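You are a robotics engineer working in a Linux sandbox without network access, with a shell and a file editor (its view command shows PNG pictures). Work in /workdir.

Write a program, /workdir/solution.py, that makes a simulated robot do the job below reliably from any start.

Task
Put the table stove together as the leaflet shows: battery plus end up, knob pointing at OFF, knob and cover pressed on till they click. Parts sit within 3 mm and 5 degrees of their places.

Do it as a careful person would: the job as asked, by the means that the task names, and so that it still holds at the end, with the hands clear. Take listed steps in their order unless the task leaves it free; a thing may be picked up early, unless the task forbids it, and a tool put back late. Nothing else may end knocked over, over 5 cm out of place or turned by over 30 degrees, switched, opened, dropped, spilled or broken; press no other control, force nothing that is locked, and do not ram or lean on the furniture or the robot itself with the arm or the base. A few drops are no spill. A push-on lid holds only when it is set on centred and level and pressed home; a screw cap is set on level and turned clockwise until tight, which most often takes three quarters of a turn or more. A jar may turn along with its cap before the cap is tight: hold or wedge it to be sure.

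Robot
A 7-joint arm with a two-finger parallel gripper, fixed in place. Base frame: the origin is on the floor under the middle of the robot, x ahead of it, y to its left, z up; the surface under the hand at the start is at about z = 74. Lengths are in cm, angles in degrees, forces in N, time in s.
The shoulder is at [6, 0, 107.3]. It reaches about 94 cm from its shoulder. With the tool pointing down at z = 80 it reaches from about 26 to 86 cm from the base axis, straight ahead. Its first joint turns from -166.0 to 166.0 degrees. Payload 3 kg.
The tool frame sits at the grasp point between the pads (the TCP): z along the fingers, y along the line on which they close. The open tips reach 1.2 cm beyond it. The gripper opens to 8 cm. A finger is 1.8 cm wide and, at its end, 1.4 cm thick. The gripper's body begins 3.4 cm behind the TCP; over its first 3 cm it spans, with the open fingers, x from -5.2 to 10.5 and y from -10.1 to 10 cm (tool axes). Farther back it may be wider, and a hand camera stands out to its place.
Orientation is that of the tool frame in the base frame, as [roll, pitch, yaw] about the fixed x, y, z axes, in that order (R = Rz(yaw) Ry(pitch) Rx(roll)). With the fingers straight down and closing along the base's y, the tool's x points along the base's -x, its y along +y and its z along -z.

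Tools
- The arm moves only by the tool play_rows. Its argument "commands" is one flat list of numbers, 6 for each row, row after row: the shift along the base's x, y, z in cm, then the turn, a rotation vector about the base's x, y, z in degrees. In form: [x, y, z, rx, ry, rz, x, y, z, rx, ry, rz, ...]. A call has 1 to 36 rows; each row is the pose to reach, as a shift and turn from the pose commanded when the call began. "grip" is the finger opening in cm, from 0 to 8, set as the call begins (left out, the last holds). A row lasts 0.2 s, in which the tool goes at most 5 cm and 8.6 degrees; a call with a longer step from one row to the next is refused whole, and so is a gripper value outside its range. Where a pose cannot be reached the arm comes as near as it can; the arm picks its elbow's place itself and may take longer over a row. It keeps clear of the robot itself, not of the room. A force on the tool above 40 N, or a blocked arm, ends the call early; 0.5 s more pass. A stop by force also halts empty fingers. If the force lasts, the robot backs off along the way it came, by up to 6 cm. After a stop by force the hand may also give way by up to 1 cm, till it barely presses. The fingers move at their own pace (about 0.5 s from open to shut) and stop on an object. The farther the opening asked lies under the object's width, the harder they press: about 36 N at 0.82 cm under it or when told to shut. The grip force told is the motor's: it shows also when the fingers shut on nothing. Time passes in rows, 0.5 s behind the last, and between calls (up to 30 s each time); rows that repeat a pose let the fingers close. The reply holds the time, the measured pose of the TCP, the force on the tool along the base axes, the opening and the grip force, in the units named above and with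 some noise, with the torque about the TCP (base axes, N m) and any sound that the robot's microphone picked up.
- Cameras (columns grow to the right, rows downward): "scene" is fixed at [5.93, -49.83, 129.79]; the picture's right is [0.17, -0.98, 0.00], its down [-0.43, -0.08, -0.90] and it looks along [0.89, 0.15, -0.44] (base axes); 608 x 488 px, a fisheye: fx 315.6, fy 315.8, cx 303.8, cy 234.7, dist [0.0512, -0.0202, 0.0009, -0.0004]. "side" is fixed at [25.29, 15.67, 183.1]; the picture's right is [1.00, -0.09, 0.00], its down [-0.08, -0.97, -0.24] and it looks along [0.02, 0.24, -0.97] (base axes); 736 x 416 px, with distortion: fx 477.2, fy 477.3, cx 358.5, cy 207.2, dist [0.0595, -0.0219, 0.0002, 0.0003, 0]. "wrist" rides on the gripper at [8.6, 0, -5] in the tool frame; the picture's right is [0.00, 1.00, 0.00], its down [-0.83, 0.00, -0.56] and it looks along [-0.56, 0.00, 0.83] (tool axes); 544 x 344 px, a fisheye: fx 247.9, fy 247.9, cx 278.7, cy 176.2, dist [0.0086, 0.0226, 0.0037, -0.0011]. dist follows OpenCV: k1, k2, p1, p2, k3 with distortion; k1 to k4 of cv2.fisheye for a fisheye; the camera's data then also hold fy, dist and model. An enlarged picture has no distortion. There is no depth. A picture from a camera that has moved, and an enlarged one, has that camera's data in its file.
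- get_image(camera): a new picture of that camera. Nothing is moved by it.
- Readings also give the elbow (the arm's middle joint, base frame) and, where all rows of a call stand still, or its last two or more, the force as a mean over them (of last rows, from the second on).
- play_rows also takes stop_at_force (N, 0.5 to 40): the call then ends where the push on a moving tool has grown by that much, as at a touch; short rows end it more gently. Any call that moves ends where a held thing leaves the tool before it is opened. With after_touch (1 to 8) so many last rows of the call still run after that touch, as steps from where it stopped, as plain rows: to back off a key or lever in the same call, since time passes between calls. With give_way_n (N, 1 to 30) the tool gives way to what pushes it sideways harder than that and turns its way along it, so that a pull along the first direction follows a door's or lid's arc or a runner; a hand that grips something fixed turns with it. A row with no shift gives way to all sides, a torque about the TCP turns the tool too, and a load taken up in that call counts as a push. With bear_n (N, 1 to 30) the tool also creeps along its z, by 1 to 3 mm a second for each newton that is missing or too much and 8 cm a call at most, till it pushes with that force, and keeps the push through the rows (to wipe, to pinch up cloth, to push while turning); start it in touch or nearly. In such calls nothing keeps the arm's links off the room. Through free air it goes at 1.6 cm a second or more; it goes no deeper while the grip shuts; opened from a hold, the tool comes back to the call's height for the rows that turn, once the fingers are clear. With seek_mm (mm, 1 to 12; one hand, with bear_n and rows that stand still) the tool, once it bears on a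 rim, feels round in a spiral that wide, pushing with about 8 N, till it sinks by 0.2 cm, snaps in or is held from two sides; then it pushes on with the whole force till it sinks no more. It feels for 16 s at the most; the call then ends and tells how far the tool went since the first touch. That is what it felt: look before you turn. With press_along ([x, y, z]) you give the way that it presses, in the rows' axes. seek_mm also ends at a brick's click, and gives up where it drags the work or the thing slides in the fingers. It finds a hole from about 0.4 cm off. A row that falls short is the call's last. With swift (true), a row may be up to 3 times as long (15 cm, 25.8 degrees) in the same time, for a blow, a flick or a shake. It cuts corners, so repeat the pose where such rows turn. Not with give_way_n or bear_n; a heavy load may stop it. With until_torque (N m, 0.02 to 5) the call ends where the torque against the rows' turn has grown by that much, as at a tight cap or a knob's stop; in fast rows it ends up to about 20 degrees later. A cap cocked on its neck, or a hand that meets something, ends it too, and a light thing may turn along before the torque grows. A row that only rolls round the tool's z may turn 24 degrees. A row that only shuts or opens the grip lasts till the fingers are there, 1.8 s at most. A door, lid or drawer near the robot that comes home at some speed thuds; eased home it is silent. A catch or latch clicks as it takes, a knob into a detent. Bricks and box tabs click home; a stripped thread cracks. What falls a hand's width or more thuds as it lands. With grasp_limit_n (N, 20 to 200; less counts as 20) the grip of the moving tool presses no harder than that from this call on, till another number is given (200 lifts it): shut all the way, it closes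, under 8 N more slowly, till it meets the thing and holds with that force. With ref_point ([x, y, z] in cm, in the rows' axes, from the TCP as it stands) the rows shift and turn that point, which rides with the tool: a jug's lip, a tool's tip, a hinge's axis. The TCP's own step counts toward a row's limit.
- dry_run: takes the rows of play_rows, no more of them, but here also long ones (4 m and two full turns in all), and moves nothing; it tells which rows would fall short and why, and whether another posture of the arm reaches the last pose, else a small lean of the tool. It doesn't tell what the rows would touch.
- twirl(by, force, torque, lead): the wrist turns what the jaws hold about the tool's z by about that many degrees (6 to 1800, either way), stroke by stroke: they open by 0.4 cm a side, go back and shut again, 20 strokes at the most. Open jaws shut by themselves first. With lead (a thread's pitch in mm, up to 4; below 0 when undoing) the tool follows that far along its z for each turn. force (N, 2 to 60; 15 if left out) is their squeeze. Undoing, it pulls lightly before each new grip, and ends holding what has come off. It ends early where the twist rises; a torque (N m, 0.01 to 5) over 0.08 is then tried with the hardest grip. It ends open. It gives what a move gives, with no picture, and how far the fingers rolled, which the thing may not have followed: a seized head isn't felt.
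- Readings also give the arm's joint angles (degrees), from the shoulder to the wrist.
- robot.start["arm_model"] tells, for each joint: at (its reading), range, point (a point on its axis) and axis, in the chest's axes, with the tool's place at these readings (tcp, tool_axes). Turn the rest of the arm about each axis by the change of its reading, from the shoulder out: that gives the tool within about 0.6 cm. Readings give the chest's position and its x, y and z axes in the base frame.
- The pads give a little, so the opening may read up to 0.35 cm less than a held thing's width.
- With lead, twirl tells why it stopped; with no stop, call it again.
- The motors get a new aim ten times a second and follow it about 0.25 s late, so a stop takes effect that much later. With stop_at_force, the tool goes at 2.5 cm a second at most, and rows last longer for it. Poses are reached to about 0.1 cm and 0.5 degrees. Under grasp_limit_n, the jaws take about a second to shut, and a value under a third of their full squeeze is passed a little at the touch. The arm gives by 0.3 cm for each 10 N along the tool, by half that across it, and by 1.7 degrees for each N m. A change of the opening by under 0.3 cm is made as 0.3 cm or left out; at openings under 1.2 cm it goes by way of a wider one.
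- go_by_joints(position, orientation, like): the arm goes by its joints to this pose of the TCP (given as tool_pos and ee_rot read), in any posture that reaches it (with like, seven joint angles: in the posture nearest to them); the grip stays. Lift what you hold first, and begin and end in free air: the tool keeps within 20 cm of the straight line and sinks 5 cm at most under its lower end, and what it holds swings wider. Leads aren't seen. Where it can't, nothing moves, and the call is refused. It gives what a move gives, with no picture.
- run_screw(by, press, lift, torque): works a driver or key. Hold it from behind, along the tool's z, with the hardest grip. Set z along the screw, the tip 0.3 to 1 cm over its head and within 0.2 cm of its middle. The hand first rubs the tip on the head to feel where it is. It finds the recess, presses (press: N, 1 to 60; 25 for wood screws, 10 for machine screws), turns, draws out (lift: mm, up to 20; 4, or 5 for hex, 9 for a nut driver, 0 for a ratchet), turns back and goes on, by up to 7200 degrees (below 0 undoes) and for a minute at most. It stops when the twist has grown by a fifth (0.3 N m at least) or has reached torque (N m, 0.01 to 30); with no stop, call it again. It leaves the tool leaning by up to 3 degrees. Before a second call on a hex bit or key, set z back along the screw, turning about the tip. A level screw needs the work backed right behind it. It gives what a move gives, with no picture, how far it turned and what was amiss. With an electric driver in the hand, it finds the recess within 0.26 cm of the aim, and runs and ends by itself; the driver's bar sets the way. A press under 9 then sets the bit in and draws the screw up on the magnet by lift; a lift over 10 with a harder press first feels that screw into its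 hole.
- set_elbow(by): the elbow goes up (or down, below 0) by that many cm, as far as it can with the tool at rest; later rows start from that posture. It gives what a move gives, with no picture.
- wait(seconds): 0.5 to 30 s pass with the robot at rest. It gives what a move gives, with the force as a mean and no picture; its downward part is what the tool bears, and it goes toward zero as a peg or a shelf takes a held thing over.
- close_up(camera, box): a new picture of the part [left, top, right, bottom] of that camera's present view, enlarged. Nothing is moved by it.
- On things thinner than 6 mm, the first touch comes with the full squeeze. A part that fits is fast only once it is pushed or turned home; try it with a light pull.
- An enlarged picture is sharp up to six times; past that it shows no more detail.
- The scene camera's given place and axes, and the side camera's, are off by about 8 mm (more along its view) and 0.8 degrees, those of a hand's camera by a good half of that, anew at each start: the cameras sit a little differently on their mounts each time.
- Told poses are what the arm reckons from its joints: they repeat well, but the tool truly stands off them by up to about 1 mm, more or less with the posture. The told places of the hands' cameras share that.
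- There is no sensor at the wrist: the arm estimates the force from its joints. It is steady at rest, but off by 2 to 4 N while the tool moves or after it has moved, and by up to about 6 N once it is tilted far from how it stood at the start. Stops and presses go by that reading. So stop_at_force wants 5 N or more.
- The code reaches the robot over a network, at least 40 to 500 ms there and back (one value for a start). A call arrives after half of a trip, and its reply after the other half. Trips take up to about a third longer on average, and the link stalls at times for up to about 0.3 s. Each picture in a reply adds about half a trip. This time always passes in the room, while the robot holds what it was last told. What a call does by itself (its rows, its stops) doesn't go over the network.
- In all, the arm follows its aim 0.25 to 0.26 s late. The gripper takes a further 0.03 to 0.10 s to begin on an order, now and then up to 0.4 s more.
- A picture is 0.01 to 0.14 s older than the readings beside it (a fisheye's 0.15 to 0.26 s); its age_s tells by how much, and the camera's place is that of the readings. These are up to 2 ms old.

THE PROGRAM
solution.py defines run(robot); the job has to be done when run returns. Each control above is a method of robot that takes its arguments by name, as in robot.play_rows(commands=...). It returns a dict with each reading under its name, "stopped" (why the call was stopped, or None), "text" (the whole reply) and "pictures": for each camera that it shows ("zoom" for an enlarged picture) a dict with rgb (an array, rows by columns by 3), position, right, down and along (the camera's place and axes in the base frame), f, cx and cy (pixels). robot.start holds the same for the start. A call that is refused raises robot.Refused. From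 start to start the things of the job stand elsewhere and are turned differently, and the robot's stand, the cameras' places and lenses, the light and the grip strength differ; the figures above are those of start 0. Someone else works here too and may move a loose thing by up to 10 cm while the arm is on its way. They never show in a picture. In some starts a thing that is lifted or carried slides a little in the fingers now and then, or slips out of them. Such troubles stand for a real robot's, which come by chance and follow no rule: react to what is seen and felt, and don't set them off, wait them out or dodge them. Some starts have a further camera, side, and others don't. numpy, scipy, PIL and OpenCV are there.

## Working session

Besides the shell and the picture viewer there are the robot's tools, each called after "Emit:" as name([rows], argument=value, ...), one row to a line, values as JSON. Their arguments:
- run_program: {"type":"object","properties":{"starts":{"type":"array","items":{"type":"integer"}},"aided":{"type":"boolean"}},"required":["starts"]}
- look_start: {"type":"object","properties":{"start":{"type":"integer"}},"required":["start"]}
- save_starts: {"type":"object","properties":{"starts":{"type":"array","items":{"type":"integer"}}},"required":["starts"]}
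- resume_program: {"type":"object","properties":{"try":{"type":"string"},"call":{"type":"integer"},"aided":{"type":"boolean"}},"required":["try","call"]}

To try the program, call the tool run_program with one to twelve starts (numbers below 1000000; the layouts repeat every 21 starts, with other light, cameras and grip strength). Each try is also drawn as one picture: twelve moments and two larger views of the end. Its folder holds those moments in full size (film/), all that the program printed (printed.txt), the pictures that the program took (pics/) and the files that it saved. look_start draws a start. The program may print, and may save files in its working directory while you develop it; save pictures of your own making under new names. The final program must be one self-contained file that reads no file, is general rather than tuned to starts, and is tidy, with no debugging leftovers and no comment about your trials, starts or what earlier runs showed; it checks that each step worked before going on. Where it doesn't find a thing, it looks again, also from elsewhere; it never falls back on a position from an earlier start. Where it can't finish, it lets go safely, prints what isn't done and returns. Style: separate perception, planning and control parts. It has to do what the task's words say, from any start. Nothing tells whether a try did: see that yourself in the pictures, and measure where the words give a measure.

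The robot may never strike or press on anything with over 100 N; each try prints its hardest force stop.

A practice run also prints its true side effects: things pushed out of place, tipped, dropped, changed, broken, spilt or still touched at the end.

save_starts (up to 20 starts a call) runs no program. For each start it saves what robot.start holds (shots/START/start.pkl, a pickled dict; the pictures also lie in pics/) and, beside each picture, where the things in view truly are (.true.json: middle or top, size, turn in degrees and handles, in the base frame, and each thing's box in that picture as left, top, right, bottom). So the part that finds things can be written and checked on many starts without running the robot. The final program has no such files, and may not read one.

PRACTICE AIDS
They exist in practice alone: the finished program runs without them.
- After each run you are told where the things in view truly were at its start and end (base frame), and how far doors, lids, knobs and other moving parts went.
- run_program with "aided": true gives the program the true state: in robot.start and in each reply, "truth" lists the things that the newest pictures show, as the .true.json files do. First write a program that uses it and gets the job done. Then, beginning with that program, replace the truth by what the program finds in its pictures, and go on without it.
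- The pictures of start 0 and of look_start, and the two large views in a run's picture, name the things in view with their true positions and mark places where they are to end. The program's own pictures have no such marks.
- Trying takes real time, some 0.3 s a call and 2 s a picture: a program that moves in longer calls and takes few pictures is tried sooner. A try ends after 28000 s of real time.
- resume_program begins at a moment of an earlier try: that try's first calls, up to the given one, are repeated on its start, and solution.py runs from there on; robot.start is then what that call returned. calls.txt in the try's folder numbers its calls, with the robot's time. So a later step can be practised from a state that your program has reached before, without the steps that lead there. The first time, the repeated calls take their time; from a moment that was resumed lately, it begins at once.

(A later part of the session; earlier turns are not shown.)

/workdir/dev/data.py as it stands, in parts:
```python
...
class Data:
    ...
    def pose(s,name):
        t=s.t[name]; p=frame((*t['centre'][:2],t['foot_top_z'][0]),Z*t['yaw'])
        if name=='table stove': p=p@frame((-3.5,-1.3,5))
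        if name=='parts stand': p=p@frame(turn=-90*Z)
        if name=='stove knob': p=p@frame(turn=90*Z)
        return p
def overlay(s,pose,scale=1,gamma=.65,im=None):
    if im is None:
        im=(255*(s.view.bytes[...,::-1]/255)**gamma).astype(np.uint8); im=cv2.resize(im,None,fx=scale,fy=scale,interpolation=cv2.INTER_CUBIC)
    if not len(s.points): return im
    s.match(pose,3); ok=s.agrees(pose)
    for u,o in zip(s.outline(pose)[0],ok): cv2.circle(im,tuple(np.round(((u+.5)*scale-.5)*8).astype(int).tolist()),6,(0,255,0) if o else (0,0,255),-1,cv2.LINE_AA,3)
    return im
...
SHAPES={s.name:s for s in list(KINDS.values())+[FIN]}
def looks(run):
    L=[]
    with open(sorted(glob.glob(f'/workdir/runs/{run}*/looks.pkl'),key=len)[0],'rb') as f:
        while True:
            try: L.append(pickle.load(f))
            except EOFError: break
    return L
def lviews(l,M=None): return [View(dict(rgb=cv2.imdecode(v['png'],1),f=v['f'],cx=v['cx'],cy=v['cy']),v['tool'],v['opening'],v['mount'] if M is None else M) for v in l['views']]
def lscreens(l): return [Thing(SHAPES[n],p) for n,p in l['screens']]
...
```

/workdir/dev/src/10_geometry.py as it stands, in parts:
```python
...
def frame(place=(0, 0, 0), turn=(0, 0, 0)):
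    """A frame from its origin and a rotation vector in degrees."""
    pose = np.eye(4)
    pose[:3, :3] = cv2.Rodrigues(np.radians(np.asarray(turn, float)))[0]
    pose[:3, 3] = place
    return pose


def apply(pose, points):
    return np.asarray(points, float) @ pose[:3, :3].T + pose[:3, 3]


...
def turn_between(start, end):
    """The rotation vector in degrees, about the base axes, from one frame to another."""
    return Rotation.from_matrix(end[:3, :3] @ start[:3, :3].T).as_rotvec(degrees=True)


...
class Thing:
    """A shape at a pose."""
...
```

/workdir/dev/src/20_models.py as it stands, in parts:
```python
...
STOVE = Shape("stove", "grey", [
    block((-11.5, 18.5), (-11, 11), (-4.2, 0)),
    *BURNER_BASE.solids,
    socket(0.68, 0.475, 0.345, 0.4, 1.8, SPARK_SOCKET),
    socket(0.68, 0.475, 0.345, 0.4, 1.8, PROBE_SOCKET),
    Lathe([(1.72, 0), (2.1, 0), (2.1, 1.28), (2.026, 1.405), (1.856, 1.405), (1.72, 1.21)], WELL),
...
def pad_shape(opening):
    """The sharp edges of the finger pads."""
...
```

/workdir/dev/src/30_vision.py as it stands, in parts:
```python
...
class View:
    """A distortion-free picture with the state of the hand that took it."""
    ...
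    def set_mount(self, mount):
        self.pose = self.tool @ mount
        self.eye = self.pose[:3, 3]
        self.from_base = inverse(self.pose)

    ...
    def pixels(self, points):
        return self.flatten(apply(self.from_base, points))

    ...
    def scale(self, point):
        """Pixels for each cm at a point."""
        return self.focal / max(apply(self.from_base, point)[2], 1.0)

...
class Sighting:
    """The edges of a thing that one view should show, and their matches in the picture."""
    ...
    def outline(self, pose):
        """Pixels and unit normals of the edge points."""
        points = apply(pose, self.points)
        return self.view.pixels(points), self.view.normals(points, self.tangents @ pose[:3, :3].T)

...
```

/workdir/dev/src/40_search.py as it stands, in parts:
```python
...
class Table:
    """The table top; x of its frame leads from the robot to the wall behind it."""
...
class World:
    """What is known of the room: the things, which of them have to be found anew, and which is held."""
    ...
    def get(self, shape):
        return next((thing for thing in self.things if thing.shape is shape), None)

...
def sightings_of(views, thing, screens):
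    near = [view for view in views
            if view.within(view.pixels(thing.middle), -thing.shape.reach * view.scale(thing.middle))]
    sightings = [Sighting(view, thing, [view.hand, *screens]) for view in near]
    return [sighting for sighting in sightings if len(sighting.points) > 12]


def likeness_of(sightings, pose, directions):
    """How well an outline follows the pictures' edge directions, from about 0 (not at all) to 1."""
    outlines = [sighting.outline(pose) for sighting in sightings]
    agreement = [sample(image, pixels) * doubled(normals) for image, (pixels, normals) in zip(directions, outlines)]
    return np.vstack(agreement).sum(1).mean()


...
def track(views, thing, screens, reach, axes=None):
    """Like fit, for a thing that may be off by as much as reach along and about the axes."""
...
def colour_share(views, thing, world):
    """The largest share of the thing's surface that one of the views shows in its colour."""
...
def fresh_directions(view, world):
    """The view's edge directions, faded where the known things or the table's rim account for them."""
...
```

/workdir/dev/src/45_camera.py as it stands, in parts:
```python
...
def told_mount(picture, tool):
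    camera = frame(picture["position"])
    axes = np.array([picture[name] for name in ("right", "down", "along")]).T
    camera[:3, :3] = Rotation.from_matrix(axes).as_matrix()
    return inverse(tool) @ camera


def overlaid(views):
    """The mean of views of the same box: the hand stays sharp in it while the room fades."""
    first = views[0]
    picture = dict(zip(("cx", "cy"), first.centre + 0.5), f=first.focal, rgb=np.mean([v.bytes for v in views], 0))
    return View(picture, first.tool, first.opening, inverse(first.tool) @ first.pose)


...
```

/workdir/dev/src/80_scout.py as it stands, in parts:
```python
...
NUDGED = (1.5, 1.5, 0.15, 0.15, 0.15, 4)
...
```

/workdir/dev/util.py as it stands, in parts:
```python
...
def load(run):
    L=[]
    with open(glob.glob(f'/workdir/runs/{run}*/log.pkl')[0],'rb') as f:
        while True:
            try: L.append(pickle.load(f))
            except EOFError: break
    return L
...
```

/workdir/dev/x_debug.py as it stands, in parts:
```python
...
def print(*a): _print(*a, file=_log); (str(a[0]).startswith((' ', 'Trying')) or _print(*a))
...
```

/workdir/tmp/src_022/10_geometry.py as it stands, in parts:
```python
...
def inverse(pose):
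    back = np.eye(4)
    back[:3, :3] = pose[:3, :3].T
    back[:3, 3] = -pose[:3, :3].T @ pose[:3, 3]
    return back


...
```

```bash
cd /workdir/dev; cat > t8.py <<'E'
from data import *
run=sys.argv[1]; ns=[int(a) for a in sys.argv[2:]]
rows=[]
for l in [l for l in looks(run) if l['fn']=='find_part' and l['n'] in ns]:
    V=lviews(l); W=World(Table(*l['table']),lscreens(l)); t=Thing(SHAPES[l['name']],l['found'][0][1]); R=[]
    S=sightings_of(V,t,W.things)
    print(l['n'],[(round(s.share,2),round(float(likeness_of([s],t.pose,[fresh_directions(s.view,W)])),2),round(float(likeness_of([s],t.pose,[s.view.directions])),2),round(s.view.scale(t.middle))) for s in S],colour_share(V,t,W))
    for v in V:
        for k in (0,1):
            im=overlay(Sighting(v,t,[v.hand,*W.things]),t.pose,1,1) if k else v.bytes[...,::-1].copy(); u=v.pixels(t.middle); h=int(t.shape.reach*1.3*v.scale(t.middle)); R.append(cv2.resize(cv2.getRectSubPix(im,(2*h,2*h),tuple(map(float,u))),(240,240),interpolation=cv2.INTER_AREA))
    R+=[R[0]*0]*(8-len(R)); rows.append(np.hstack(R))
cv2.imwrite('/workdir/tmp/m.jpg',np.vstack(rows))
E
python t8.py 037_start59 123 137 154 167 59; cat src/45*.py; sed -n 1,148p src/20*.py
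```

```text
59 [(np.float64(0.49), 0.35, 0.65, 15), (np.float64(0.84), 0.33, 0.43, 18)] 0.627261
123 [(np.float64(1.0), 0.43, 0.43, 14), (np.float64(1.0), 0.24, 0.24, 19)] 1.0
137 [(np.float64(1.0), 0.2, 0.2, 81), (np.float64(1.0), 0.11, 0.11, 88), (np.float64(1.0), 0.11, 0.11, 86), (np.float64(1.0), 0.19, 0.19, 66)] 1.0
154 [(np.float64(1.0), 0.42, 0.42, 18), (np.float64(1.0), 0.36, 0.36, 16)] 1.0
167 [(np.float64(1.0), 0.71, 0.71, 88), (np.float64(1.0), 0.12, 0.12, 87), (np.float64(1.0), 0.17, 0.17, 85), (np.float64(1.0), -0.03, -0.03, 65)] 0.981084
# ======================================================================================
# Perception, part 3: the hand camera
# ======================================================================================


def told_mount(picture, tool):
    camera = frame(picture["position"])
    axes = np.array([picture[name] for name in ("right", "down", "along")]).T
    camera[:3, :3] = Rotation.from_matrix(axes).as_matrix()
    return inverse(tool) @ camera


def overlaid(views):
    """The mean of views of the same box: the hand stays sharp in it while the room fades."""
    first = views[0]
    picture = dict(zip(("cx", "cy"), first.centre + 0.5), f=first.focal, rgb=np.mean([v.bytes for v in views], 0))
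    return View(picture, first.tool, first.opening, inverse(first.tool) @ first.pose)


def mount_from_pads(view):
    """The camera's place on the hand, changed so that each finger pad shows where it is."""
    mount, points, pixels = inverse(view.tool) @ view.pose, [], []
    poses = np.array([shifted(view.tool, view.pose[:3, :2] @ shift) for shift in lattice(*[span(1.8, 0.05)] * 2)])
    for pad in pad_shape(view.opening).solids:
        sighting = Sighting(view, Thing(Shape("pad", "black", [pad]), view.tool), [])
        points.append(sighting.points.mean(0))
        pixels.append(view.pixels(apply(best_pose([sighting], poses, 0.1), points[-1])))

    def misses(numbers):
        shown = view.flatten(apply(inverse(mount @ frame(numbers[:3], numbers[3:])), points))
        return np.concatenate([(shown - pixels).ravel(), numbers])

    numbers = least_squares(misses, np.zeros(6)).x
    return mount @ frame(numbers[:3], numbers[3:])


def calibrate(pad_view, views, stove, reaches):
    """Fits the camera's place on the hand to the finger pads and to the stove seen from many sides."""
    mount, pose = inverse(pad_view.tool) @ pad_view.pose, stove.pose
    sightings = sightings_of(views, stove, [])
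    _, stops = np.unique([sighting.view.tool[:3, 3] for sighting in sightings], axis=0, return_inverse=True)
    pads = Sighting(pad_view, Thing(pad_shape(pad_view.opening), pad_view.tool), [])

    def solution(numbers):
        return frame(numbers[:3], numbers[3:6]) @ mount, pose @ frame(numbers[6:9], Z * numbers[9])

    def poses_of(numbers):
        new_mount, new_pose = solution(numbers)
        play = [frame(error[:3], error[3:]) for error in numbers[10:].reshape(-1, 6)]
        poses = [sighting.view.pose @ inverse(sighting.view.tool @ play[stop] @ new_mount) @ new_pose
                 for sighting, stop in zip(sightings, stops)]
        return poses + [pad_view.pose @ inverse(new_mount)]

    spread = [0.03] * 3 + [0.8] * 3 + [0.5, 0.5, 0.1, 1] + [0.04] * 6 * (stops.max() + 1)
    mount, stove.pose = solution(adjust(sightings + [pads], poses_of, spread, reaches))
    for view in [pad_view, *views]:
        view.set_mount(mount)
    return mount


class Camera:
    """Takes enlarged pictures with the hand camera."""

    def __init__(self, robot, arm):
        picture = robot.start["pictures"]["wrist"]
        self.robot, self.arm = robot, arm
        self.focal, self.centre = picture["f"], np.array([picture["cx"], picture["cy"]])
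        self.size = np.array(np.shape(picture["rgb"])[1::-1])
        self.mount = told_mount(picture, arm.tool)
        self.whole = self.box(0, -4, 37)

    def box(self, across, down, half):
        """The part of the fisheye's picture round a direction; all three are angles."""
        half = min(np.radians(half) * self.focal, self.size.min() / 2)
        middle = np.clip(self.centre + np.radians([across, down]) * self.focal, half, self.size - half)
        return np.round([*(middle - half), *(middle + half)]).tolist()

    def box_round(self, points, margin):
        inner = apply(inverse(self.arm.tool @ self.mount), np.atleast_2d(points))
        angles = unit(inner[:, :2]) * np.degrees(np.arccos(unit(inner)[:, 2:]))
        room = np.degrees(np.arctan(margin / norm(inner, axis=1).mean()))
        low, high = np.clip([angles.min(0) - room, angles.max(0) + room], -40, 40)
        return self.box(*(low + high) / 2, np.clip((high - low).max() / 2, 6, 37))

    def take(self, *boxes):
        """Views of the boxes; they are taken again if the arm has crept meanwhile."""
        for _ in range(4):
            tool = self.arm.tool
            pictures = [self.robot.close_up(camera="wrist", box=box)["pictures"]["zoom"] for box in boxes]
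            self.arm.wait()
            if is_near(tool, self.arm.tool, 0.03, 0.08):
                break
        return [View(picture, self.arm.tool, self.arm.opening, self.mount) for picture in pictures]


# ======================================================================================
# The shapes of the things and of the hand
# ======================================================================================

TABLE = 74.0
PLATE = 5.0
BOARD = 1.0
SPARK_SOCKET, PROBE_SOCKET = (-1.763, 3.315, 0), (1.763, 3.315, 0)
WELL, STEM = (14.72, 5.81, 0), (14.72, -5.81, 0)
SLOTS = [frame(turn=Z * angle) @ frame(X * 9.62, Z * 180) for angle in (45, 135, 225, 315)]
HOLDERS = [frame((-4.815, y, BOARD)) for y in (-7.5, -2.5, 2.5, 7.5)]


def socket(outer, mouth, bore, floor, top, at=(0, 0, 0)):
    return Lathe([(bore, floor), (outer, floor), (outer, top), (mouth, top), (bore, top - mouth + bore)], at)


def slot(height, pose):
    return block((-1.66, 1.66), (-0.7, 0.7), (0, height), pose)


def turned(*outline):
    return [Lathe(outline)]


def leaflet_shape():
    sheet = frame((0, -9.7, 0.4), X * 59)
    columns, rows = np.linspace(-20.1, 20.1, 5), np.linspace(0.8, 27.1, 4)
    lines = [((x, rows[0], 0), (x, rows[-1], 0)) for x in (-21, *columns, 21)]
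    lines += [((-20.1, y, 0), (20.1, y, 0)) for y in (0, *rows)]
    easel = Prism([(-9.65, 0), (9.65, 0), (6.1, 26.5), (-9.65, 0.4)], (-21, 21), frame(turn=Z * 90))
    return Shape("leaflet", "white", [Wires(apply(sheet, lines))], [easel])


# The stove's frame lies on its plate under the burner, x towards the knob, y the way of OFF.
BURNER_BASE = Shape("burner base", "black", [
    Lathe([(0, 0), (4.6, 0), (4.6, 0.15), (4.4, 0.4), (0, 0.4)]),
    socket(1.7, 1.33, 1.14, 0.4, 2.0),
])
STOVE = Shape("stove", "grey", [
    block((-11.5, 18.5), (-11, 11), (-4.2, 0)),
    *BURNER_BASE.solids,
    socket(0.68, 0.475, 0.345, 0.4, 1.8, SPARK_SOCKET),
    socket(0.68, 0.475, 0.345, 0.4, 1.8, PROBE_SOCKET),
    Lathe([(1.72, 0), (2.1, 0), (2.1, 1.28), (2.026, 1.405), (1.856, 1.405), (1.72, 1.21)], WELL),
    Lathe([(0, 0), (0.9, 0), (0.9, 0.19), (0.3, 0.19), (0.3, 1.14), (0.2, 1.295), (0, 1.295)], STEM),
    *(slot(1.58, pose) for pose in SLOTS),
], [block((7.1, 8.5), (11, 13.6), (-3, -1))])
STAND = Shape("parts stand", "wood", [
    block((-7.5, 7.5), (-10, 10), (0, BOARD)),
    socket(0.876, 0.5, 0.36, BOARD, 2.26, (5.23, -6, 0)),
    socket(0.876, 0.5, 0.36, BOARD, 2.26, (5.23, 0, 0)),
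    socket(1.1, 0.74, 0.6, BOARD, 1.85, (5.23, 6, 0)),
    *(slot(1.4, pose) for pose in HOLDERS),
])
LEAFLET = leaflet_shape()

IGNITER = Shape("igniter", "white", turned(
    (0, 0), (0.2, 0), (0.3, 0.105), (0.3, 1.41), (0.6, 1.41), (0.6, 3.35), (0.575, 3.44), (0.4, 3.7),
    (0.12, 3.7), (0.12, 4.5), (0, 4.5)))
PROBE = Shape("flame probe", "copper", turned(
    (0, 0), (0.2, 0), (0.3, 0.105), (0.3, 1.41), (0.6, 1.41), (0.6, 3.35), (0.575, 3.44), (0.4, 3.7),
    (0.3, 3.7), (0.3, 4.38), (0.1, 4.8), (0, 4.8)))
HEAD = Shape("burner head", "grey", turned(
    (0, 0), (0.94, 0), (1.075, 0.125), (1.075, 1.6), (1.8, 1.6), (2.7, 2.095), (2.7, 3.4), (1.4, 3.4),
    (1.4, 4.45), (1.25, 4.6), (0.72, 4.6), (0.596, 4.477), (0.596, 3.4), (0, 3.4)))
PAN = Shape("drip pan", "blue", turned(
    (4.73, 0), (7.0, 0), (7.445, 0.6), (7.445, 2), (7.14, 2), (7.14, 0.6), (7.04, 0.3), (4.69, 0.3)))
RING = Shape("flame ring", "brass", turned((1.46, 0.15), (1.6, 0), (2.9, 0), (2.9, 1.0), (2.6, 1.3), (1.46, 1.3)))
CAP = Shape("centre cap", "brass", turned(
    (0, 0), (0.45, 0), (0.525, 0.08), (0.525, 1.19), (1.2, 1.19), (1.2, 2.07), (0.6, 2.3), (0, 2.35)))
FIN = Shape("support fin", "black", [Cutout(
    [(1.2, 5.6), (5.4, 6.5), (5.4, 7.2), (1.2, 7.4), (-0.6, 7.4), (-1.2, 6.8), (-1.2, 0), (1.2, 0)], (-0.25, 0.25))])
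BATTERY = Shape("battery", "red", turned(
    (0, 0), (1.55, 0), (1.65, 0.1), (1.65, 5.9), (1.55, 6.0), (0.45, 6.0), (0.45, 6.15), (0, 6.15)))
COVER = Shape("battery cover", "black", turned(
    (2.15, 0.15), (2.29, 0), (2.5, 0), (2.5, 2.7), (2.3, 2.9), (0, 2.9), (0, 2.55), (2.15, 2.55)))
KNOB = Shape("knob", "black", [
    Lathe([(0, 0), (2, 0), (2, 1.2), (0, 1.2)]),
    Cutout(rectangle((-1.8, 1.8), (1.0, 2.6)), (-0.34, 0.34), rounding=0.2),
    block((0.4, 1.71), (-0.16, 0.16), (2.8, 2.84)),
], [block((-1.9, 1.9), (-0.44, 0.44), (1.2, 2.7))])

# The ways in which each part may be tipped when it rests on something flat.
TIPS = {shape: np.outer(leans, X) for shape, leans in {
    IGNITER: (0, 90), PROBE: (0, 90), HEAD: (0, 50.5, 90, 140, 180), PAN: (0,), RING: (0, 90, 180),
    CAP: (0, 59, 90, 159, 180), BATTERY: (0, 90, 180), COVER: (0, 90, 180), KNOB: (0, 131, -131, 180),
}.items()}
TIPS[FIN] = np.vstack([np.outer((90, -90), X), np.outer((0, 57, -90, 180), Y)])

# Where the weight of each part acts.
WEIGHTS = {
    IGNITER: Z * 2.3, PROBE: Z * 2.4, HEAD: Z * 2.55, PAN: Z * 0.6, RING: Z * 0.63,
    CAP: Z * 1.5, FIN: X * 0.7 + Z * 4.3, BATTERY: Z * 3.0, COVER: Z * 1.75, KNOB: Z * 1.35,
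}


def is_round(shape):
    return all(isinstance(solid, Lathe) for solid in shape.solids)


def resting(shape, tip):
    """The pose of a tipped shape that lies on the plane z = 0 with its middle over the origin."""
    pose = frame(turn=tip) @ frame(-shape.middle)
    return raised(pose, -apply(pose, shape.skin(0.2))[:, 2].min())


@lru_cache(maxsize=64)
def hand_boxes(opening):
    """Boxes round the hand as (x, y, z) ranges in the tool's frame, the two fingertips first."""
    half = opening / 2
    fingers = [((-0.9, 0.9), (half, half + 1.45), (-0.7, 1.2)), ((-1.1, 1.1), (half + 0.3, half + 2.65), (-3.4, -0.7))]
    return np.array([(x, sorted(np.multiply(y, side)), z) for x, y, z in fingers for side in (1, -1)] + [
        ((-2.1, 2.1), (-10.2, 10.2), (-5.0, -3.4)),
        ((-3.2, 3.2), (-11.5, 11.5), (-15, -5.0)),
        ((-5.3, 0), (-1.7, 1.7), (-9, -4.9)),
        ((7.2, 10.8), (-2.2, 2.2), (-9, -4.6)),
        ((0, 8), (-2.2, 2.2), (-11, -7)),
        ((-5, 5), (-5, 5), (-22, -10.5)),
    ])


@lru_cache(maxsize=64)
def hand_corners(opening):
    return np.array([lattice(*box) for box in hand_boxes(opening)])


@lru_cache(maxsize=64)
def hand_skin(opening):
    return np.vstack([block(*box).skin(1.5) for box in hand_boxes(opening)])


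@lru_cache(maxsize=64)
def hand_shape(opening):
    """What the hand hides; the outline of a held part still shows between the pads."""
    return Shape("hand", "grey", [block(*box) for box in hand_boxes(opening + 0.15)[:5]])


def pad_shape(opening):
    """The sharp edges of the finger pads."""
    near, far, upper, lower = 0.88, -0.88, -0.56, 0.985
    lines = np.array([
        ((near, 0, upper), (near, 0.95, upper)), ((near, 0.05, lower), (near, 0.97, lower)),
        ((near, 0.97, upper), (near, 1.0, lower)), ((far, 0.1, upper), (far, 0.85, upper)),
        ((near, 0.87, upper), (far, 0.87, upper))]) + Y * opening / 2
    return Shape("pads", "black", [Wires(lines), Wires(lines * (1, -1, 1))])
```

View /workdir/tmp/m.jpg

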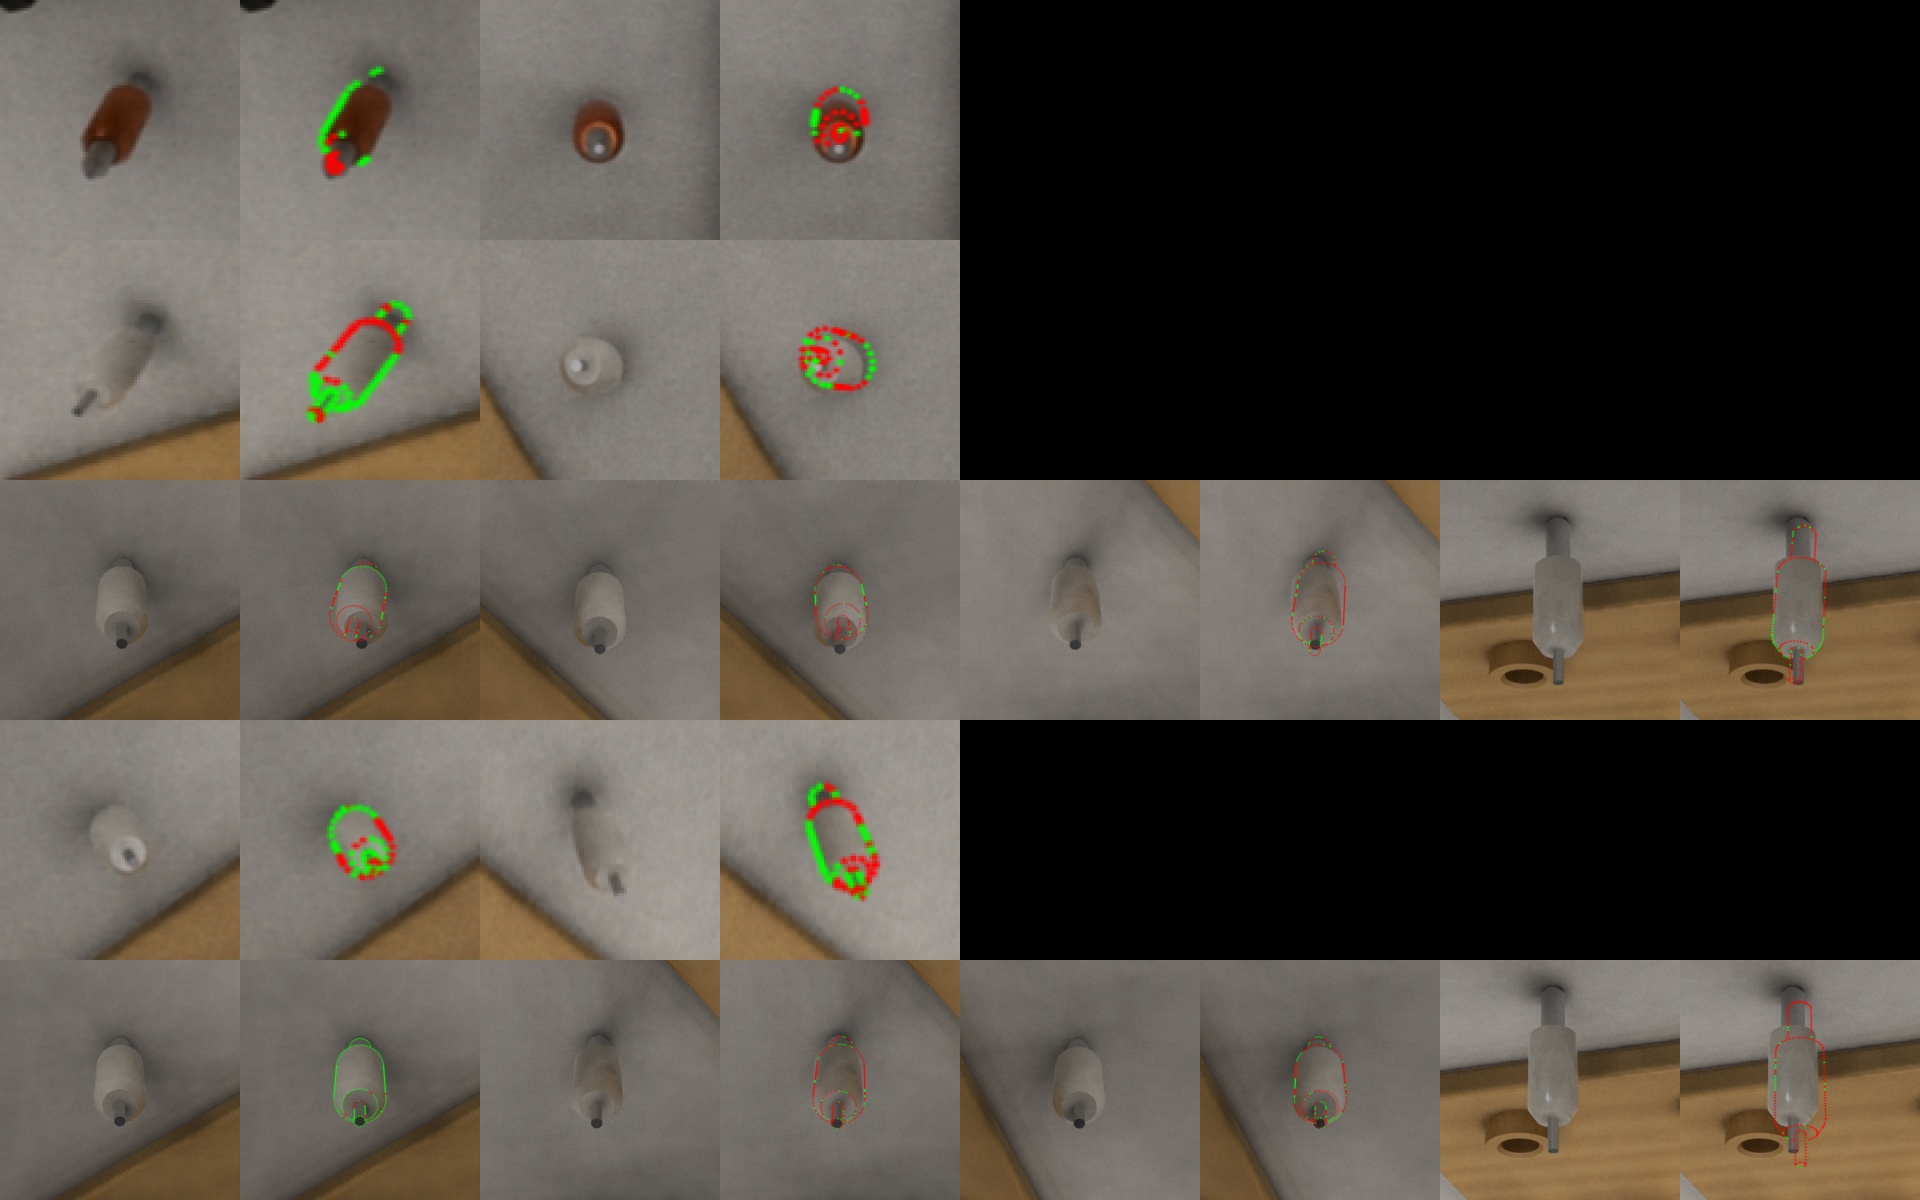

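```bash
cd /workdir/dev; cat > t9.py <<'E'
from data import *
np.set_printoptions(precision=2,suppress=True)
run=sys.argv[1]; ns=[int(a) for a in sys.argv[2:]]
for l in [l for l in looks(run) if l['fn']=='find_part' and l['n'] in ns]:
    V=lviews(l); W=World(Table(*l['table']),lscreens(l)); tr=[t for t in l['truth'] if t['name'].endswith(l['name'])][0]
    for v in V:
        t=Thing(SHAPES[l['name']],frame((*tr['centre'][:2],74)))
        r=track([v],t,W.things,(.5,.5,.01,.1,.1,.01)); e=t.pose[:3,3]-(*tr['centre'][:2],74)
        print(l['n'],round(r,2),e,e@v.pose[:3,:3],'eye',v.eye-t.middle)
print(inverse(V[0].tool)@V[0].pose)
E
python t9.py 037_start59 123 137 154 167
```

```text
123 0.51 [ 0.2  -0.09  0.  ] [-0.17  0.13  0.06] eye [-19.05   5.46  26.38]
123 0.5 [ 0.18  0.15 -0.  ] [-0.21  0.09  0.04] eye [-4.48 -1.31 26.44]
137 0.58 [ 0.18 -0.08  0.  ] [-0.11  0.15  0.07] eye [-7.17 -1.28 16.1 ]
137 0.51 [0.14 0.05 0.  ] [-0.14  0.05  0.02] eye [ 0.04 -7.16 16.18]
137 0.48 [ 0.04 -0.18  0.  ] [0.04 0.16 0.07] eye [-0.11  7.33 16.02]
137 0.6 [ 0.09 -0.22 -0.  ] [-0.24 -0.02 -0.03] eye [-12.7   -7.6    8.96]
154 0.45 [ 0.16 -0.09  0.  ] [-0.11  0.14  0.06] eye [-5.94 -4.76 25.26]
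154 0.41 [0.16 0.08 0.  ] [-0.16  0.08  0.04] eye [  5.7  -15.86  25.21]
167 0.63 [ 0.17 -0.08  0.  ] [-0.12  0.13  0.06] eye [-7.   -1.32 16.04]
167 0.42 [ 0.04 -0.18  0.  ] [0.03 0.16 0.07] eye [ 0.01  7.48 15.99]
167 0.56 [0.06 0.03 0.  ] [-0.07  0.    0.  ] eye [ 2.6  -6.66 16.09]
167 0.56 [-0.11 -0.41 -0.  ] [-0.29 -0.16 -0.27] eye [-12.59  -7.38   9.03]
[[ 0.   -0.83 -0.57  9.56]
 [ 1.    0.   -0.    0.1 ]
 [ 0.   -0.57  0.83 -5.6 ]
 [ 0.    0.    0.    1.  ]]
```

```bash
cd /workdir/dev; cat > t10.py <<'E'
from data import *
np.set_printoptions(precision=2,suppress=True,linewidth=200)
for d in sorted(glob.glob('/workdir/runs/03[457]_start*')):
    run=os.path.basename(d)
    if not os.path.exists(d+'/looks.pkl'): continue
    o=[]
    for l in looks(run):
        if l.get('who')!='fit_base' or len(l['views'])<2 or norm(l['views'][0]['tool']-l['views'][1]['tool'])<.1: continue
        V=lviews(l); S=lscreens(l); c=l['args'][1][:3,3]; E=[];R=[]
        for v in V:
            t=Thing(SHAPES[l['name']],l['before']); R.append(track([v],t,S,*l['args'])); E.append(apply(t.pose@inverse(l['before']),c)-c)
        o.append(f"{l['r']:.2f}({R[0]:.2f},{R[1]:.2f}) d{norm((E[0]-E[1])[:2]):.2f}")
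    print(run,' | '.join(o[:7]),flush=True)
E
timeout 570 python t10.py
```

```text
034_start42 0.76(0.84,0.70) d0.10 | 0.81(0.78,0.83) d0.08 | 0.79(0.79,0.81) d0.02 | 0.61(0.67,0.67) d0.04 | 0.71(0.76,0.68) d0.04 | 0.77(0.73,0.83) d0.03 | 0.62(0.73,0.52) d0.03
034_start45 0.71(0.72,0.80) d0.07 | 0.71(0.74,0.68) d0.03 | 0.74(0.75,0.75) d0.08 | 0.66(0.74,0.75) d0.07 | 0.82(0.86,0.89) d0.09 | 0.79(0.76,0.83) d0.03
034_start47 0.60(0.66,0.61) d0.05 | 0.72(0.78,0.67) d0.02 | 0.74(0.76,0.74) d0.03 | 0.71(0.72,0.72) d0.02 | 0.82(0.85,0.80) d0.05
034_start60 0.77(0.75,0.78) d0.02 | 0.74(0.79,0.68) d0.04 | 0.81(0.77,0.85) d0.03 | 0.76(0.82,0.69) d0.05 | 0.81(0.84,0.82) d0.07
034_start61 0.79(0.81,0.79) d0.08 | 0.67(0.69,0.65) d0.01 | 0.49(0.49,0.49) d0.02 | 0.77(0.78,0.79) d0.04 | 0.74(0.80,0.71) d0.05 | 0.70(0.77,0.69) d0.05 | 0.71(0.68,0.74) d0.06
034_start62 0.78(0.84,0.79) d0.08 | 0.74(0.77,0.73) d0.08 | 0.72(0.73,0.73) d0.07 | 0.83(0.90,0.83) d0.04 | 0.65(0.67,0.69) d0.04 | 0.67(0.70,0.74) d0.07 | 0.73(0.80,0.72) d0.04
035_start43 0.82(0.88,0.77) d0.09 | 0.75(0.79,0.74) d0.10 | 0.63(0.67,0.65) d0.06 | 0.84(0.87,0.80) d0.06 | 0.80(0.80,0.80) d0.02 | 0.67(0.68,0.68) d0.04 | 0.71(0.73,0.69) d0.02
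035_start44 0.71(0.70,0.73) d0.03 | 0.74(0.74,0.74) d0.02 | 0.79(0.77,0.82) d0.05 | 0.77(0.75,0.79) d0.02 | 0.87(0.88,0.87) d0.03
035_start46 0.80(0.80,0.80) d0.04 | 0.59(0.62,0.65) d0.03 | 0.66(0.68,0.67) d0.06 | 0.72(0.72,0.74) d0.01 | 0.70(0.68,0.71) d0.01 | 0.78(0.78,0.81) d0.07
035_start48 0.73(0.79,0.69) d0.17 | 0.82(0.80,0.85) d0.04 | 0.67(0.68,0.70) d0.04 | 0.62(0.66,0.68) d0.05 | 0.68(0.68,0.69) d0.02 | 0.71(0.72,0.78) d0.03 | 0.67(0.69,0.74) d0.04
035_start49 0.64(0.75,0.53) d0.04 | 0.69(0.61,0.81) d0.09 | 0.62(0.77,0.48) d0.02 | 0.67(0.77,0.58) d0.03 | 0.69(0.73,0.63) d0.03
035_start50 0.72(0.75,0.71) d0.02 | 0.85(0.89,0.83) d0.02 | 0.69(0.69,0.78) d0.05 | 0.75(0.80,0.71) d0.04 | 0.77(0.78,0.86) d0.08 | 0.80(0.78,0.87) d0.07 | 0.73(0.80,0.69) d0.07
035_start51 0.72(0.82,0.73) d0.05 | 0.65(0.69,0.75) d0.05 | 0.68(0.77,0.61) d0.05 | 0.82(0.85,0.81) d0.07 | 0.76(0.75,0.77) d0.03 | 0.69(0.69,0.75) d0.09 | 0.71(0.70,0.72) d0.06
037_start52 0.73(0.79,0.68) d0.08 | 0.76(0.82,0.79) d0.24 | 0.73(0.73,0.76) d0.05 | 0.69(0.65,0.71) d0.03 | 0.62(0.68,0.62) d0.07 | 0.60(0.67,0.62) d0.08 | 0.64(0.71,0.61) d0.05
037_start53 0.58(0.56,0.65) d0.06 | 0.63(0.62,0.64) d0.02 | 0.66(0.67,0.68) d0.05 | 0.66(0.67,0.68) d0.03 | 0.80(0.81,0.80) d0.03
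037_start54 0.76(0.86,0.77) d0.04 | 0.78(0.88,0.73) d0.04 | 0.57(0.64,0.70) d0.05 | 0.63(0.69,0.70) d0.07 | 0.70(0.77,0.77) d0.09 | 0.68(0.71,0.75) d0.06 | 0.81(0.84,0.82) d0.12
037_start55 0.42(0.37,0.52) d0.41 | 0.66(0.68,0.69) d0.04 | 0.72(0.81,0.61) d0.01 | 0.70(0.72,0.69) d0.04 | 0.67(0.63,0.71) d0.04 | 0.59(0.62,0.69) d0.05 | 0.71(0.73,0.80) d0.04
037_start56 0.41(0.40,0.44) d0.03 | 0.76(0.78,0.77) d0.05 | 0.56(0.66,0.61) d0.04 | 0.62(0.70,0.63) d0.04 | 0.61(0.67,0.69) d0.07 | 0.60(0.64,0.64) d0.05 | 0.84(0.80,0.92) d0.09
037_start57 0.67(0.91,0.61) d0.06 | 0.68(0.90,0.61) d0.06 | 0.69(0.71,0.71) d0.02 | 0.75(0.77,0.73) d0.03 | 0.75(0.73,0.79) d0.06 | 0.66(0.70,0.72) d0.03 | 0.83(0.86,0.85) d0.07
037_start59 
```

```bash
cd /workdir/runs/037_start59; ls; ls pics | head -20; cat pics/$(ls pics | grep json | sed -n 5p); head -12 calls.txt | cut -c1-200; ls ov | head; cd /workdir/dev; cat src/70*.py src/50*.py
```

```text
calls.txt
film
film.png
looks.pkl
ov
pics
printed.txt
solution.py
states.pkl
trace.txt
000_scene.json
000_scene.png
000_side.json
000_side.png
000_wrist.json
000_wrist.png
002_zoom.json
002_zoom.png
007_zoom.json
007_zoom.png
008_zoom.json
008_zoom.png
009_zoom.json
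009_zoom.png
013_zoom.json
013_zoom.png
014_zoom.json
014_zoom.png
015_zoom.json
015_zoom.png
{"position": [33.46, -0.95, 116.93], "right": [0.0327, 0.9995, -0.0031], "down": [0.8276, -0.0254, 0.5608], "along": [0.5604, -0.0209, -0.8279], "f": 298.5, "cx": 271.1, "cy": 307.7, "age_s": 0.205}1 3.7 s play_rows
2 4.1 s close_up
3 5.6 s wait
4 11.8 s play_rows
5 12.1 s close_up
6 12.7 s close_up
7 13.2 s close_up
8 14.7 s wait
9 17.6 s play_rows
10 18.0 s close_up
11 18.5 s close_up
12 19.0 s close_up
003_0.jpg
033_0.jpg
033_1.jpg
040_0.jpg
040_1.jpg
046_0.jpg
046_1.jpg
052_0.jpg
052_1.jpg
059_0.jpg
# ======================================================================================
# Control: moving the arm and working the fingers
# ======================================================================================

GIVE = 0.03  # cm that the arm yields for each newton


def subdivided(poses, shift, turn):
    """The poses after the first, with more between them so that no step is longer than given."""
    steps = []
    for start, end in zip(poses, poses[1:]):
        count = int(max(norm(end[:3, 3] - start[:3, 3]) / shift, norm(turn_between(start, end)) / turn)) + 1
        steps += [blend(start, end, (i + 1) / count) for i in range(count)]
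    return steps


class Arm:
    """Moves the tool through absolute poses, keeps the newest readings and minds the held part."""

    def __init__(self, robot, world):
        self.robot, self.world = robot, world
        self.sounds = ""
        self.note(robot.start)
        self.aim = self.tool

    def note(self, reply):
        tool = frame(reply["tool_pos"])
        tool[:3, :3] = Rotation.from_euler("xyz", reply["ee_rot"], degrees=True).as_matrix()
        if self.world.held:
            self.world.held.pose = tool @ inverse(self.tool) @ self.world.held.pose
        self.tool, self.opening, self.force = tool, reply["gripper_width"], np.array(reply["force"])
        self.swivel = abs(reply["joint angles"][2])
        self.sounds += str(reply.get("heard") or "")

    def check_hold(self):
        if self.world.held and self.opening < 0.06:
            raise Setback(f"the {self.world.lose().shape.name} slipped out of the fingers")

    def play(self, poses, **options):
        """One call of rows. Returns why it was stopped, or None."""
        rows = [[*(pose[:3, 3] - self.aim[:3, 3]), *turn_between(self.aim, pose)] for pose in poses]
        reply = self.robot.play_rows(commands=np.round(rows, 4).ravel().tolist(), **options)
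        self.note(reply)
        stopped = reply["stopped"]
        if stopped and "row's line" in stopped:
            self.aim = self.stop_on([self.aim, *poses])
        else:
            self.aim = self.tool if stopped or "bear_n" in options else poses[-1]
        self.check_hold()
        return stopped

    def stop_on(self, path):
        """The commanded pose after a stop: on the path, as far along as the tool got."""
        poses = np.array(subdivided(path, 0.04, 0.2))
        gaps = norm((poses - self.tool) * (10, 10, 10, 1), axis=(1, 2))
        return poses[gaps.argmin()] if gaps.min() < 0.8 else self.tool

    def follow(self, poses, pace=4.0, rest=0, **options):
        rows = subdivided([self.aim, *poses], pace, 7.5)
        rows += rows[-1:] * rest
        for first in range(0, len(rows), 22):
            stopped = self.play(rows[first:first + 22], **options)
            if stopped:
                return stopped
        return None

    def go(self, poses, pace=4.0, **options):
        """Follows poses through free air."""
        stopped = self.follow(poses, pace, rest=3, **options)
        if stopped or not is_near(self.tool, poses[-1], 0.5, 2.5):
            self.aim = self.tool
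            raise Setback(f"the arm did not get through ({stopped or 'it fell short'})")

    def close_in(self, *poses):
        """Goes gently through poses close by, and takes out what the tool then misses of the last."""
        self.go(poses, 0.5, stop_at_force=8)
        miss = (poses[-1] - self.tool)[:3, 3]
        if norm(miss) > 0.1:
            self.aim = shifted(self.aim, -0.6 * miss)
            self.go(poses[-1:])

    def lower(self, depth, force, pace=0.12):
        """Goes straight down by depth, or till it meets that much force; tells whether it met anything."""
        before = self.force[2]
        stopped = self.follow([raised(self.aim, -depth)], pace, stop_at_force=force)
        return bool(stopped) or self.force[2] - before > max(0.6 * force, 6)

    def feel_in(self):
        """Lets a part that stands on the rim of its hole feel its way in."""
        self.play([self.aim] * 4, bear_n=10, seek_mm=3, press_along=[0, 0, -1])

    def ease(self, gap=0.0):
        """Takes the load off what the tool stands on."""
        self.follow([raised(self.aim, gap + GIVE * max(self.force[2] - 2, 0))], 0.3, rest=1)

    def withdraw(self, distance):
        self.follow([shifted(self.aim, way_out(self.aim) * distance)], 1.0, rest=3)

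    def rise_to(self, height):
        self.follow([raised(self.aim, max(height - self.aim[2, 3], 0))], rest=3)

    def raise_elbow(self):
        self.note(self.robot.set_elbow(by=30))
        self.check_hold()

    def change_posture(self, pose, joints):
        """Goes by the joints to a pose in free air, in the posture nearest to the given one."""
        angles = Rotation.from_matrix(pose[:3, :3]).as_euler("xyz", degrees=True)
        with suppress(self.robot.Refused):
            self.note(self.robot.go_by_joints(
                position=pose[:3, 3].tolist(), orientation=angles.tolist(), like=joints.tolist()))
        self.aim = self.tool
        self.check_hold()

    def wait(self, seconds=0.5):
        self.note(self.robot.wait(seconds=seconds))
        self.check_hold()

    def set_fingers(self, opening):
        self.play([self.aim] * 4, grip=opening)


# ======================================================================================
# Planning, part 1: what the arm can reach
# ======================================================================================


def tool_pose(place, heading, pitch=0.0):
    """Fingers down with the camera looking towards heading; a pitch below 0 raises the camera."""
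    return frame(place, Z * (heading + 180)) @ frame(turn=Y * pitch) @ frame(turn=X * 180)


def heading_of(tools):
    return np.degrees(np.arctan2(-tools[..., 0, 1], tools[..., 1, 1]))


class Kinematics:
    """The arm's joints, with the elbow kept up."""

    def __init__(self, start):
        model, chest = start["arm_model"], np.array(start["chest position"])
        self.zero = np.array(model["at"])
        self.limits = np.array(model["range"]).T
        self.points = np.array(model["point"]) + chest
        self.axes = unit(np.array(model["axis"]))
        self.tool = frame(np.array(model["tcp"]) + chest)
        self.tool[:3, :3] = Rotation.from_matrix(np.array(model["tool_axes"]).T).as_matrix()
        self.shoulder = self.points[0]

    def azimuth(self, places):
        return bearing((np.asarray(places) - self.shoulder).T)

    def radius(self, places):
        return norm((np.asarray(places) - self.shoulder)[..., :2], axis=-1)

    def place(self, azimuth, radius, height):
        return self.shoulder * (1, 1, 0) + heading_vector(azimuth) * radius + Z * height

    def roll(self, tools):
        """About what the last joint reads at these tool poses."""
        middle = self.limits[:, 6].mean()
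        return middle + wrap(self.azimuth(tools[..., :3, 3]) - heading_of(tools) - middle)

    def forward(self, joints):
        """Tool poses, joint axes and joint places for rows of joint angles."""
        chain = np.tile(np.eye(4), (len(joints), 1, 1))
        axes, points = [], []
        for axis, point, turns in zip(self.axes, self.points, (joints - self.zero).T):
            axes.append(chain[:, :3, :3] @ axis)
            points.append(chain[:, :3, :3] @ point + chain[:, :3, 3])
            link = np.tile(np.eye(4), (len(joints), 1, 1))
            link[:, :3, :3] = Rotation.from_rotvec(turns[:, None] * axis, degrees=True).as_matrix()
            link[:, :3, 3] = point - link[:, :3, :3] @ point
            chain = chain @ link
        return chain @ self.tool, np.stack(axes, 1), np.stack(points, 1)

    def solve(self, tools):
        """Joint angles for a stack of tool poses, and their room to the limits (below 0: no way)."""
        tools = np.asarray(tools)
        far = (self.radius(tools[:, :3, 3]) - 50) / 30
        joints = np.array([0, 15, 0, 125, 0, 40, 0]) + far[:, None] * (0, 35, 0, -55, 0, 15, 0)
        joints[:, 0], joints[:, 6] = self.azimuth(tools[:, :3, 3]), self.roll(tools)
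        ease = np.array([1, 1, 0.15, 1, 1, 1, 1])
        for damping in np.geomspace(0.1, 1e-4, 16):
            reached, axes, points = self.forward(joints)
            twist = Rotation.from_matrix(tools[:, :3, :3] @ reached[:, :3, :3].transpose(0, 2, 1))
            miss = np.hstack([(tools[:, :3, 3] - reached[:, :3, 3]) / 30, twist.as_rotvec()])
            effect = np.dstack([np.cross(axes, reached[:, None, :3, 3] - points) / 30, axes]) * ease[:, None]
            gram = effect.transpose(0, 2, 1) @ effect + damping * np.eye(6)
            step = (effect @ np.linalg.solve(gram, miss[..., None]))[..., 0] * ease
            joints = np.clip(joints + np.degrees(step).clip(-30, 30), *self.limits)
        room = np.minimum(joints - self.limits[0] - (0, 0, 0, 14, 0, 0, 0), self.limits[1] - joints).min(1)
        return joints, np.where(norm(miss, axis=1) < 0.004, room, -1.0)
```

```bash
cd /workdir/dev; cat >> data.py <<'E'
def survey_views(run):
    import json
    d=f'/workdir/runs/{run}/pics'; F=sorted(glob.glob(d+'/*_zoom.json'))[:19]; L=looks(run); l=L[0]
    def P(f): return dict(json.load(open(f)),rgb=cv2.imread(f[:-4]+'png')[...,::-1])
    M=l['views'][0]['mount']; V=[]
    for f in F[1:]:
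        p=P(f); V.append(View(p,told_mount(p,np.eye(4))@inverse(M),7.99,M))
    return V[::3],[v for i,v in enumerate(V) if i%3],L[1]
E
cat > t11.py <<'E'
from data import *
np.set_printoptions(precision=2,suppress=True,linewidth=200)
wide,sharp,l=survey_views(sys.argv[1]); M=l['views'][0]['mount']
print(norm(wide[0].tool-l['views'][0]['tool']))
pv=overlaid(wide)
for v in [pv,*wide,*sharp]: v.set_mount(M)
s=Sighting(pv,Thing(pad_shape(pv.opening),pv.tool),[]); im=overlay(s,pv.tool,3,.5); u=s.outline(pv.tool)[0]*3
cv2.imwrite('/workdir/tmp/m.jpg',im[int(u[:,1].min())-80:int(u[:,1].max())+80])
for v in wide+sharp:
    t=Thing(STOVE,l['after']); S=sightings_of([v],t,[])
    if S and S[0].share>.2:
        r=track([v],t,[],NUDGED); print(round(S[0].share,2),round(r,2),(t.pose-l['after'])[:3,3],turn_between(l['after'],t.pose))
E
python t11.py 037_start59
```

```text
0.06065158305546472
0.31 0.69 [-0.06  0.05  0.  ] [0.   0.   0.17]
0.83 0.75 [-0.03  0.01 -0.  ] [0.   0.   0.07]
1.0 0.79 [-0.02 -0.07 -0.  ] [ 0.  -0.   0.1]
1.0 0.78 [ 0.02 -0.14  0.02] [ 0.   -0.01  0.05]
0.87 0.77 [ 0.07 -0.13  0.02] [ 0.01 -0.01 -0.02]
0.38 0.82 [ 0.15 -0.14  0.  ] [ 0.   -0.    0.12]
0.32 0.82 [ 0.    0.01 -0.02] [0.01 0.   0.09]
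0.68 0.83 [-0.   -0.06 -0.02] [0.   0.   0.07]
0.44 0.84 [-0.01 -0.08 -0.01] [ 0.   -0.    0.03]
0.77 0.82 [ 0.04 -0.14 -0.01] [ 0.   -0.01  0.05]
0.42 0.85 [ 0.04 -0.14  0.02] [ 0.01 -0.01  0.05]
0.32 0.8 [ 0.12 -0.12 -0.01] [ 0.01 -0.01  0.04]
```

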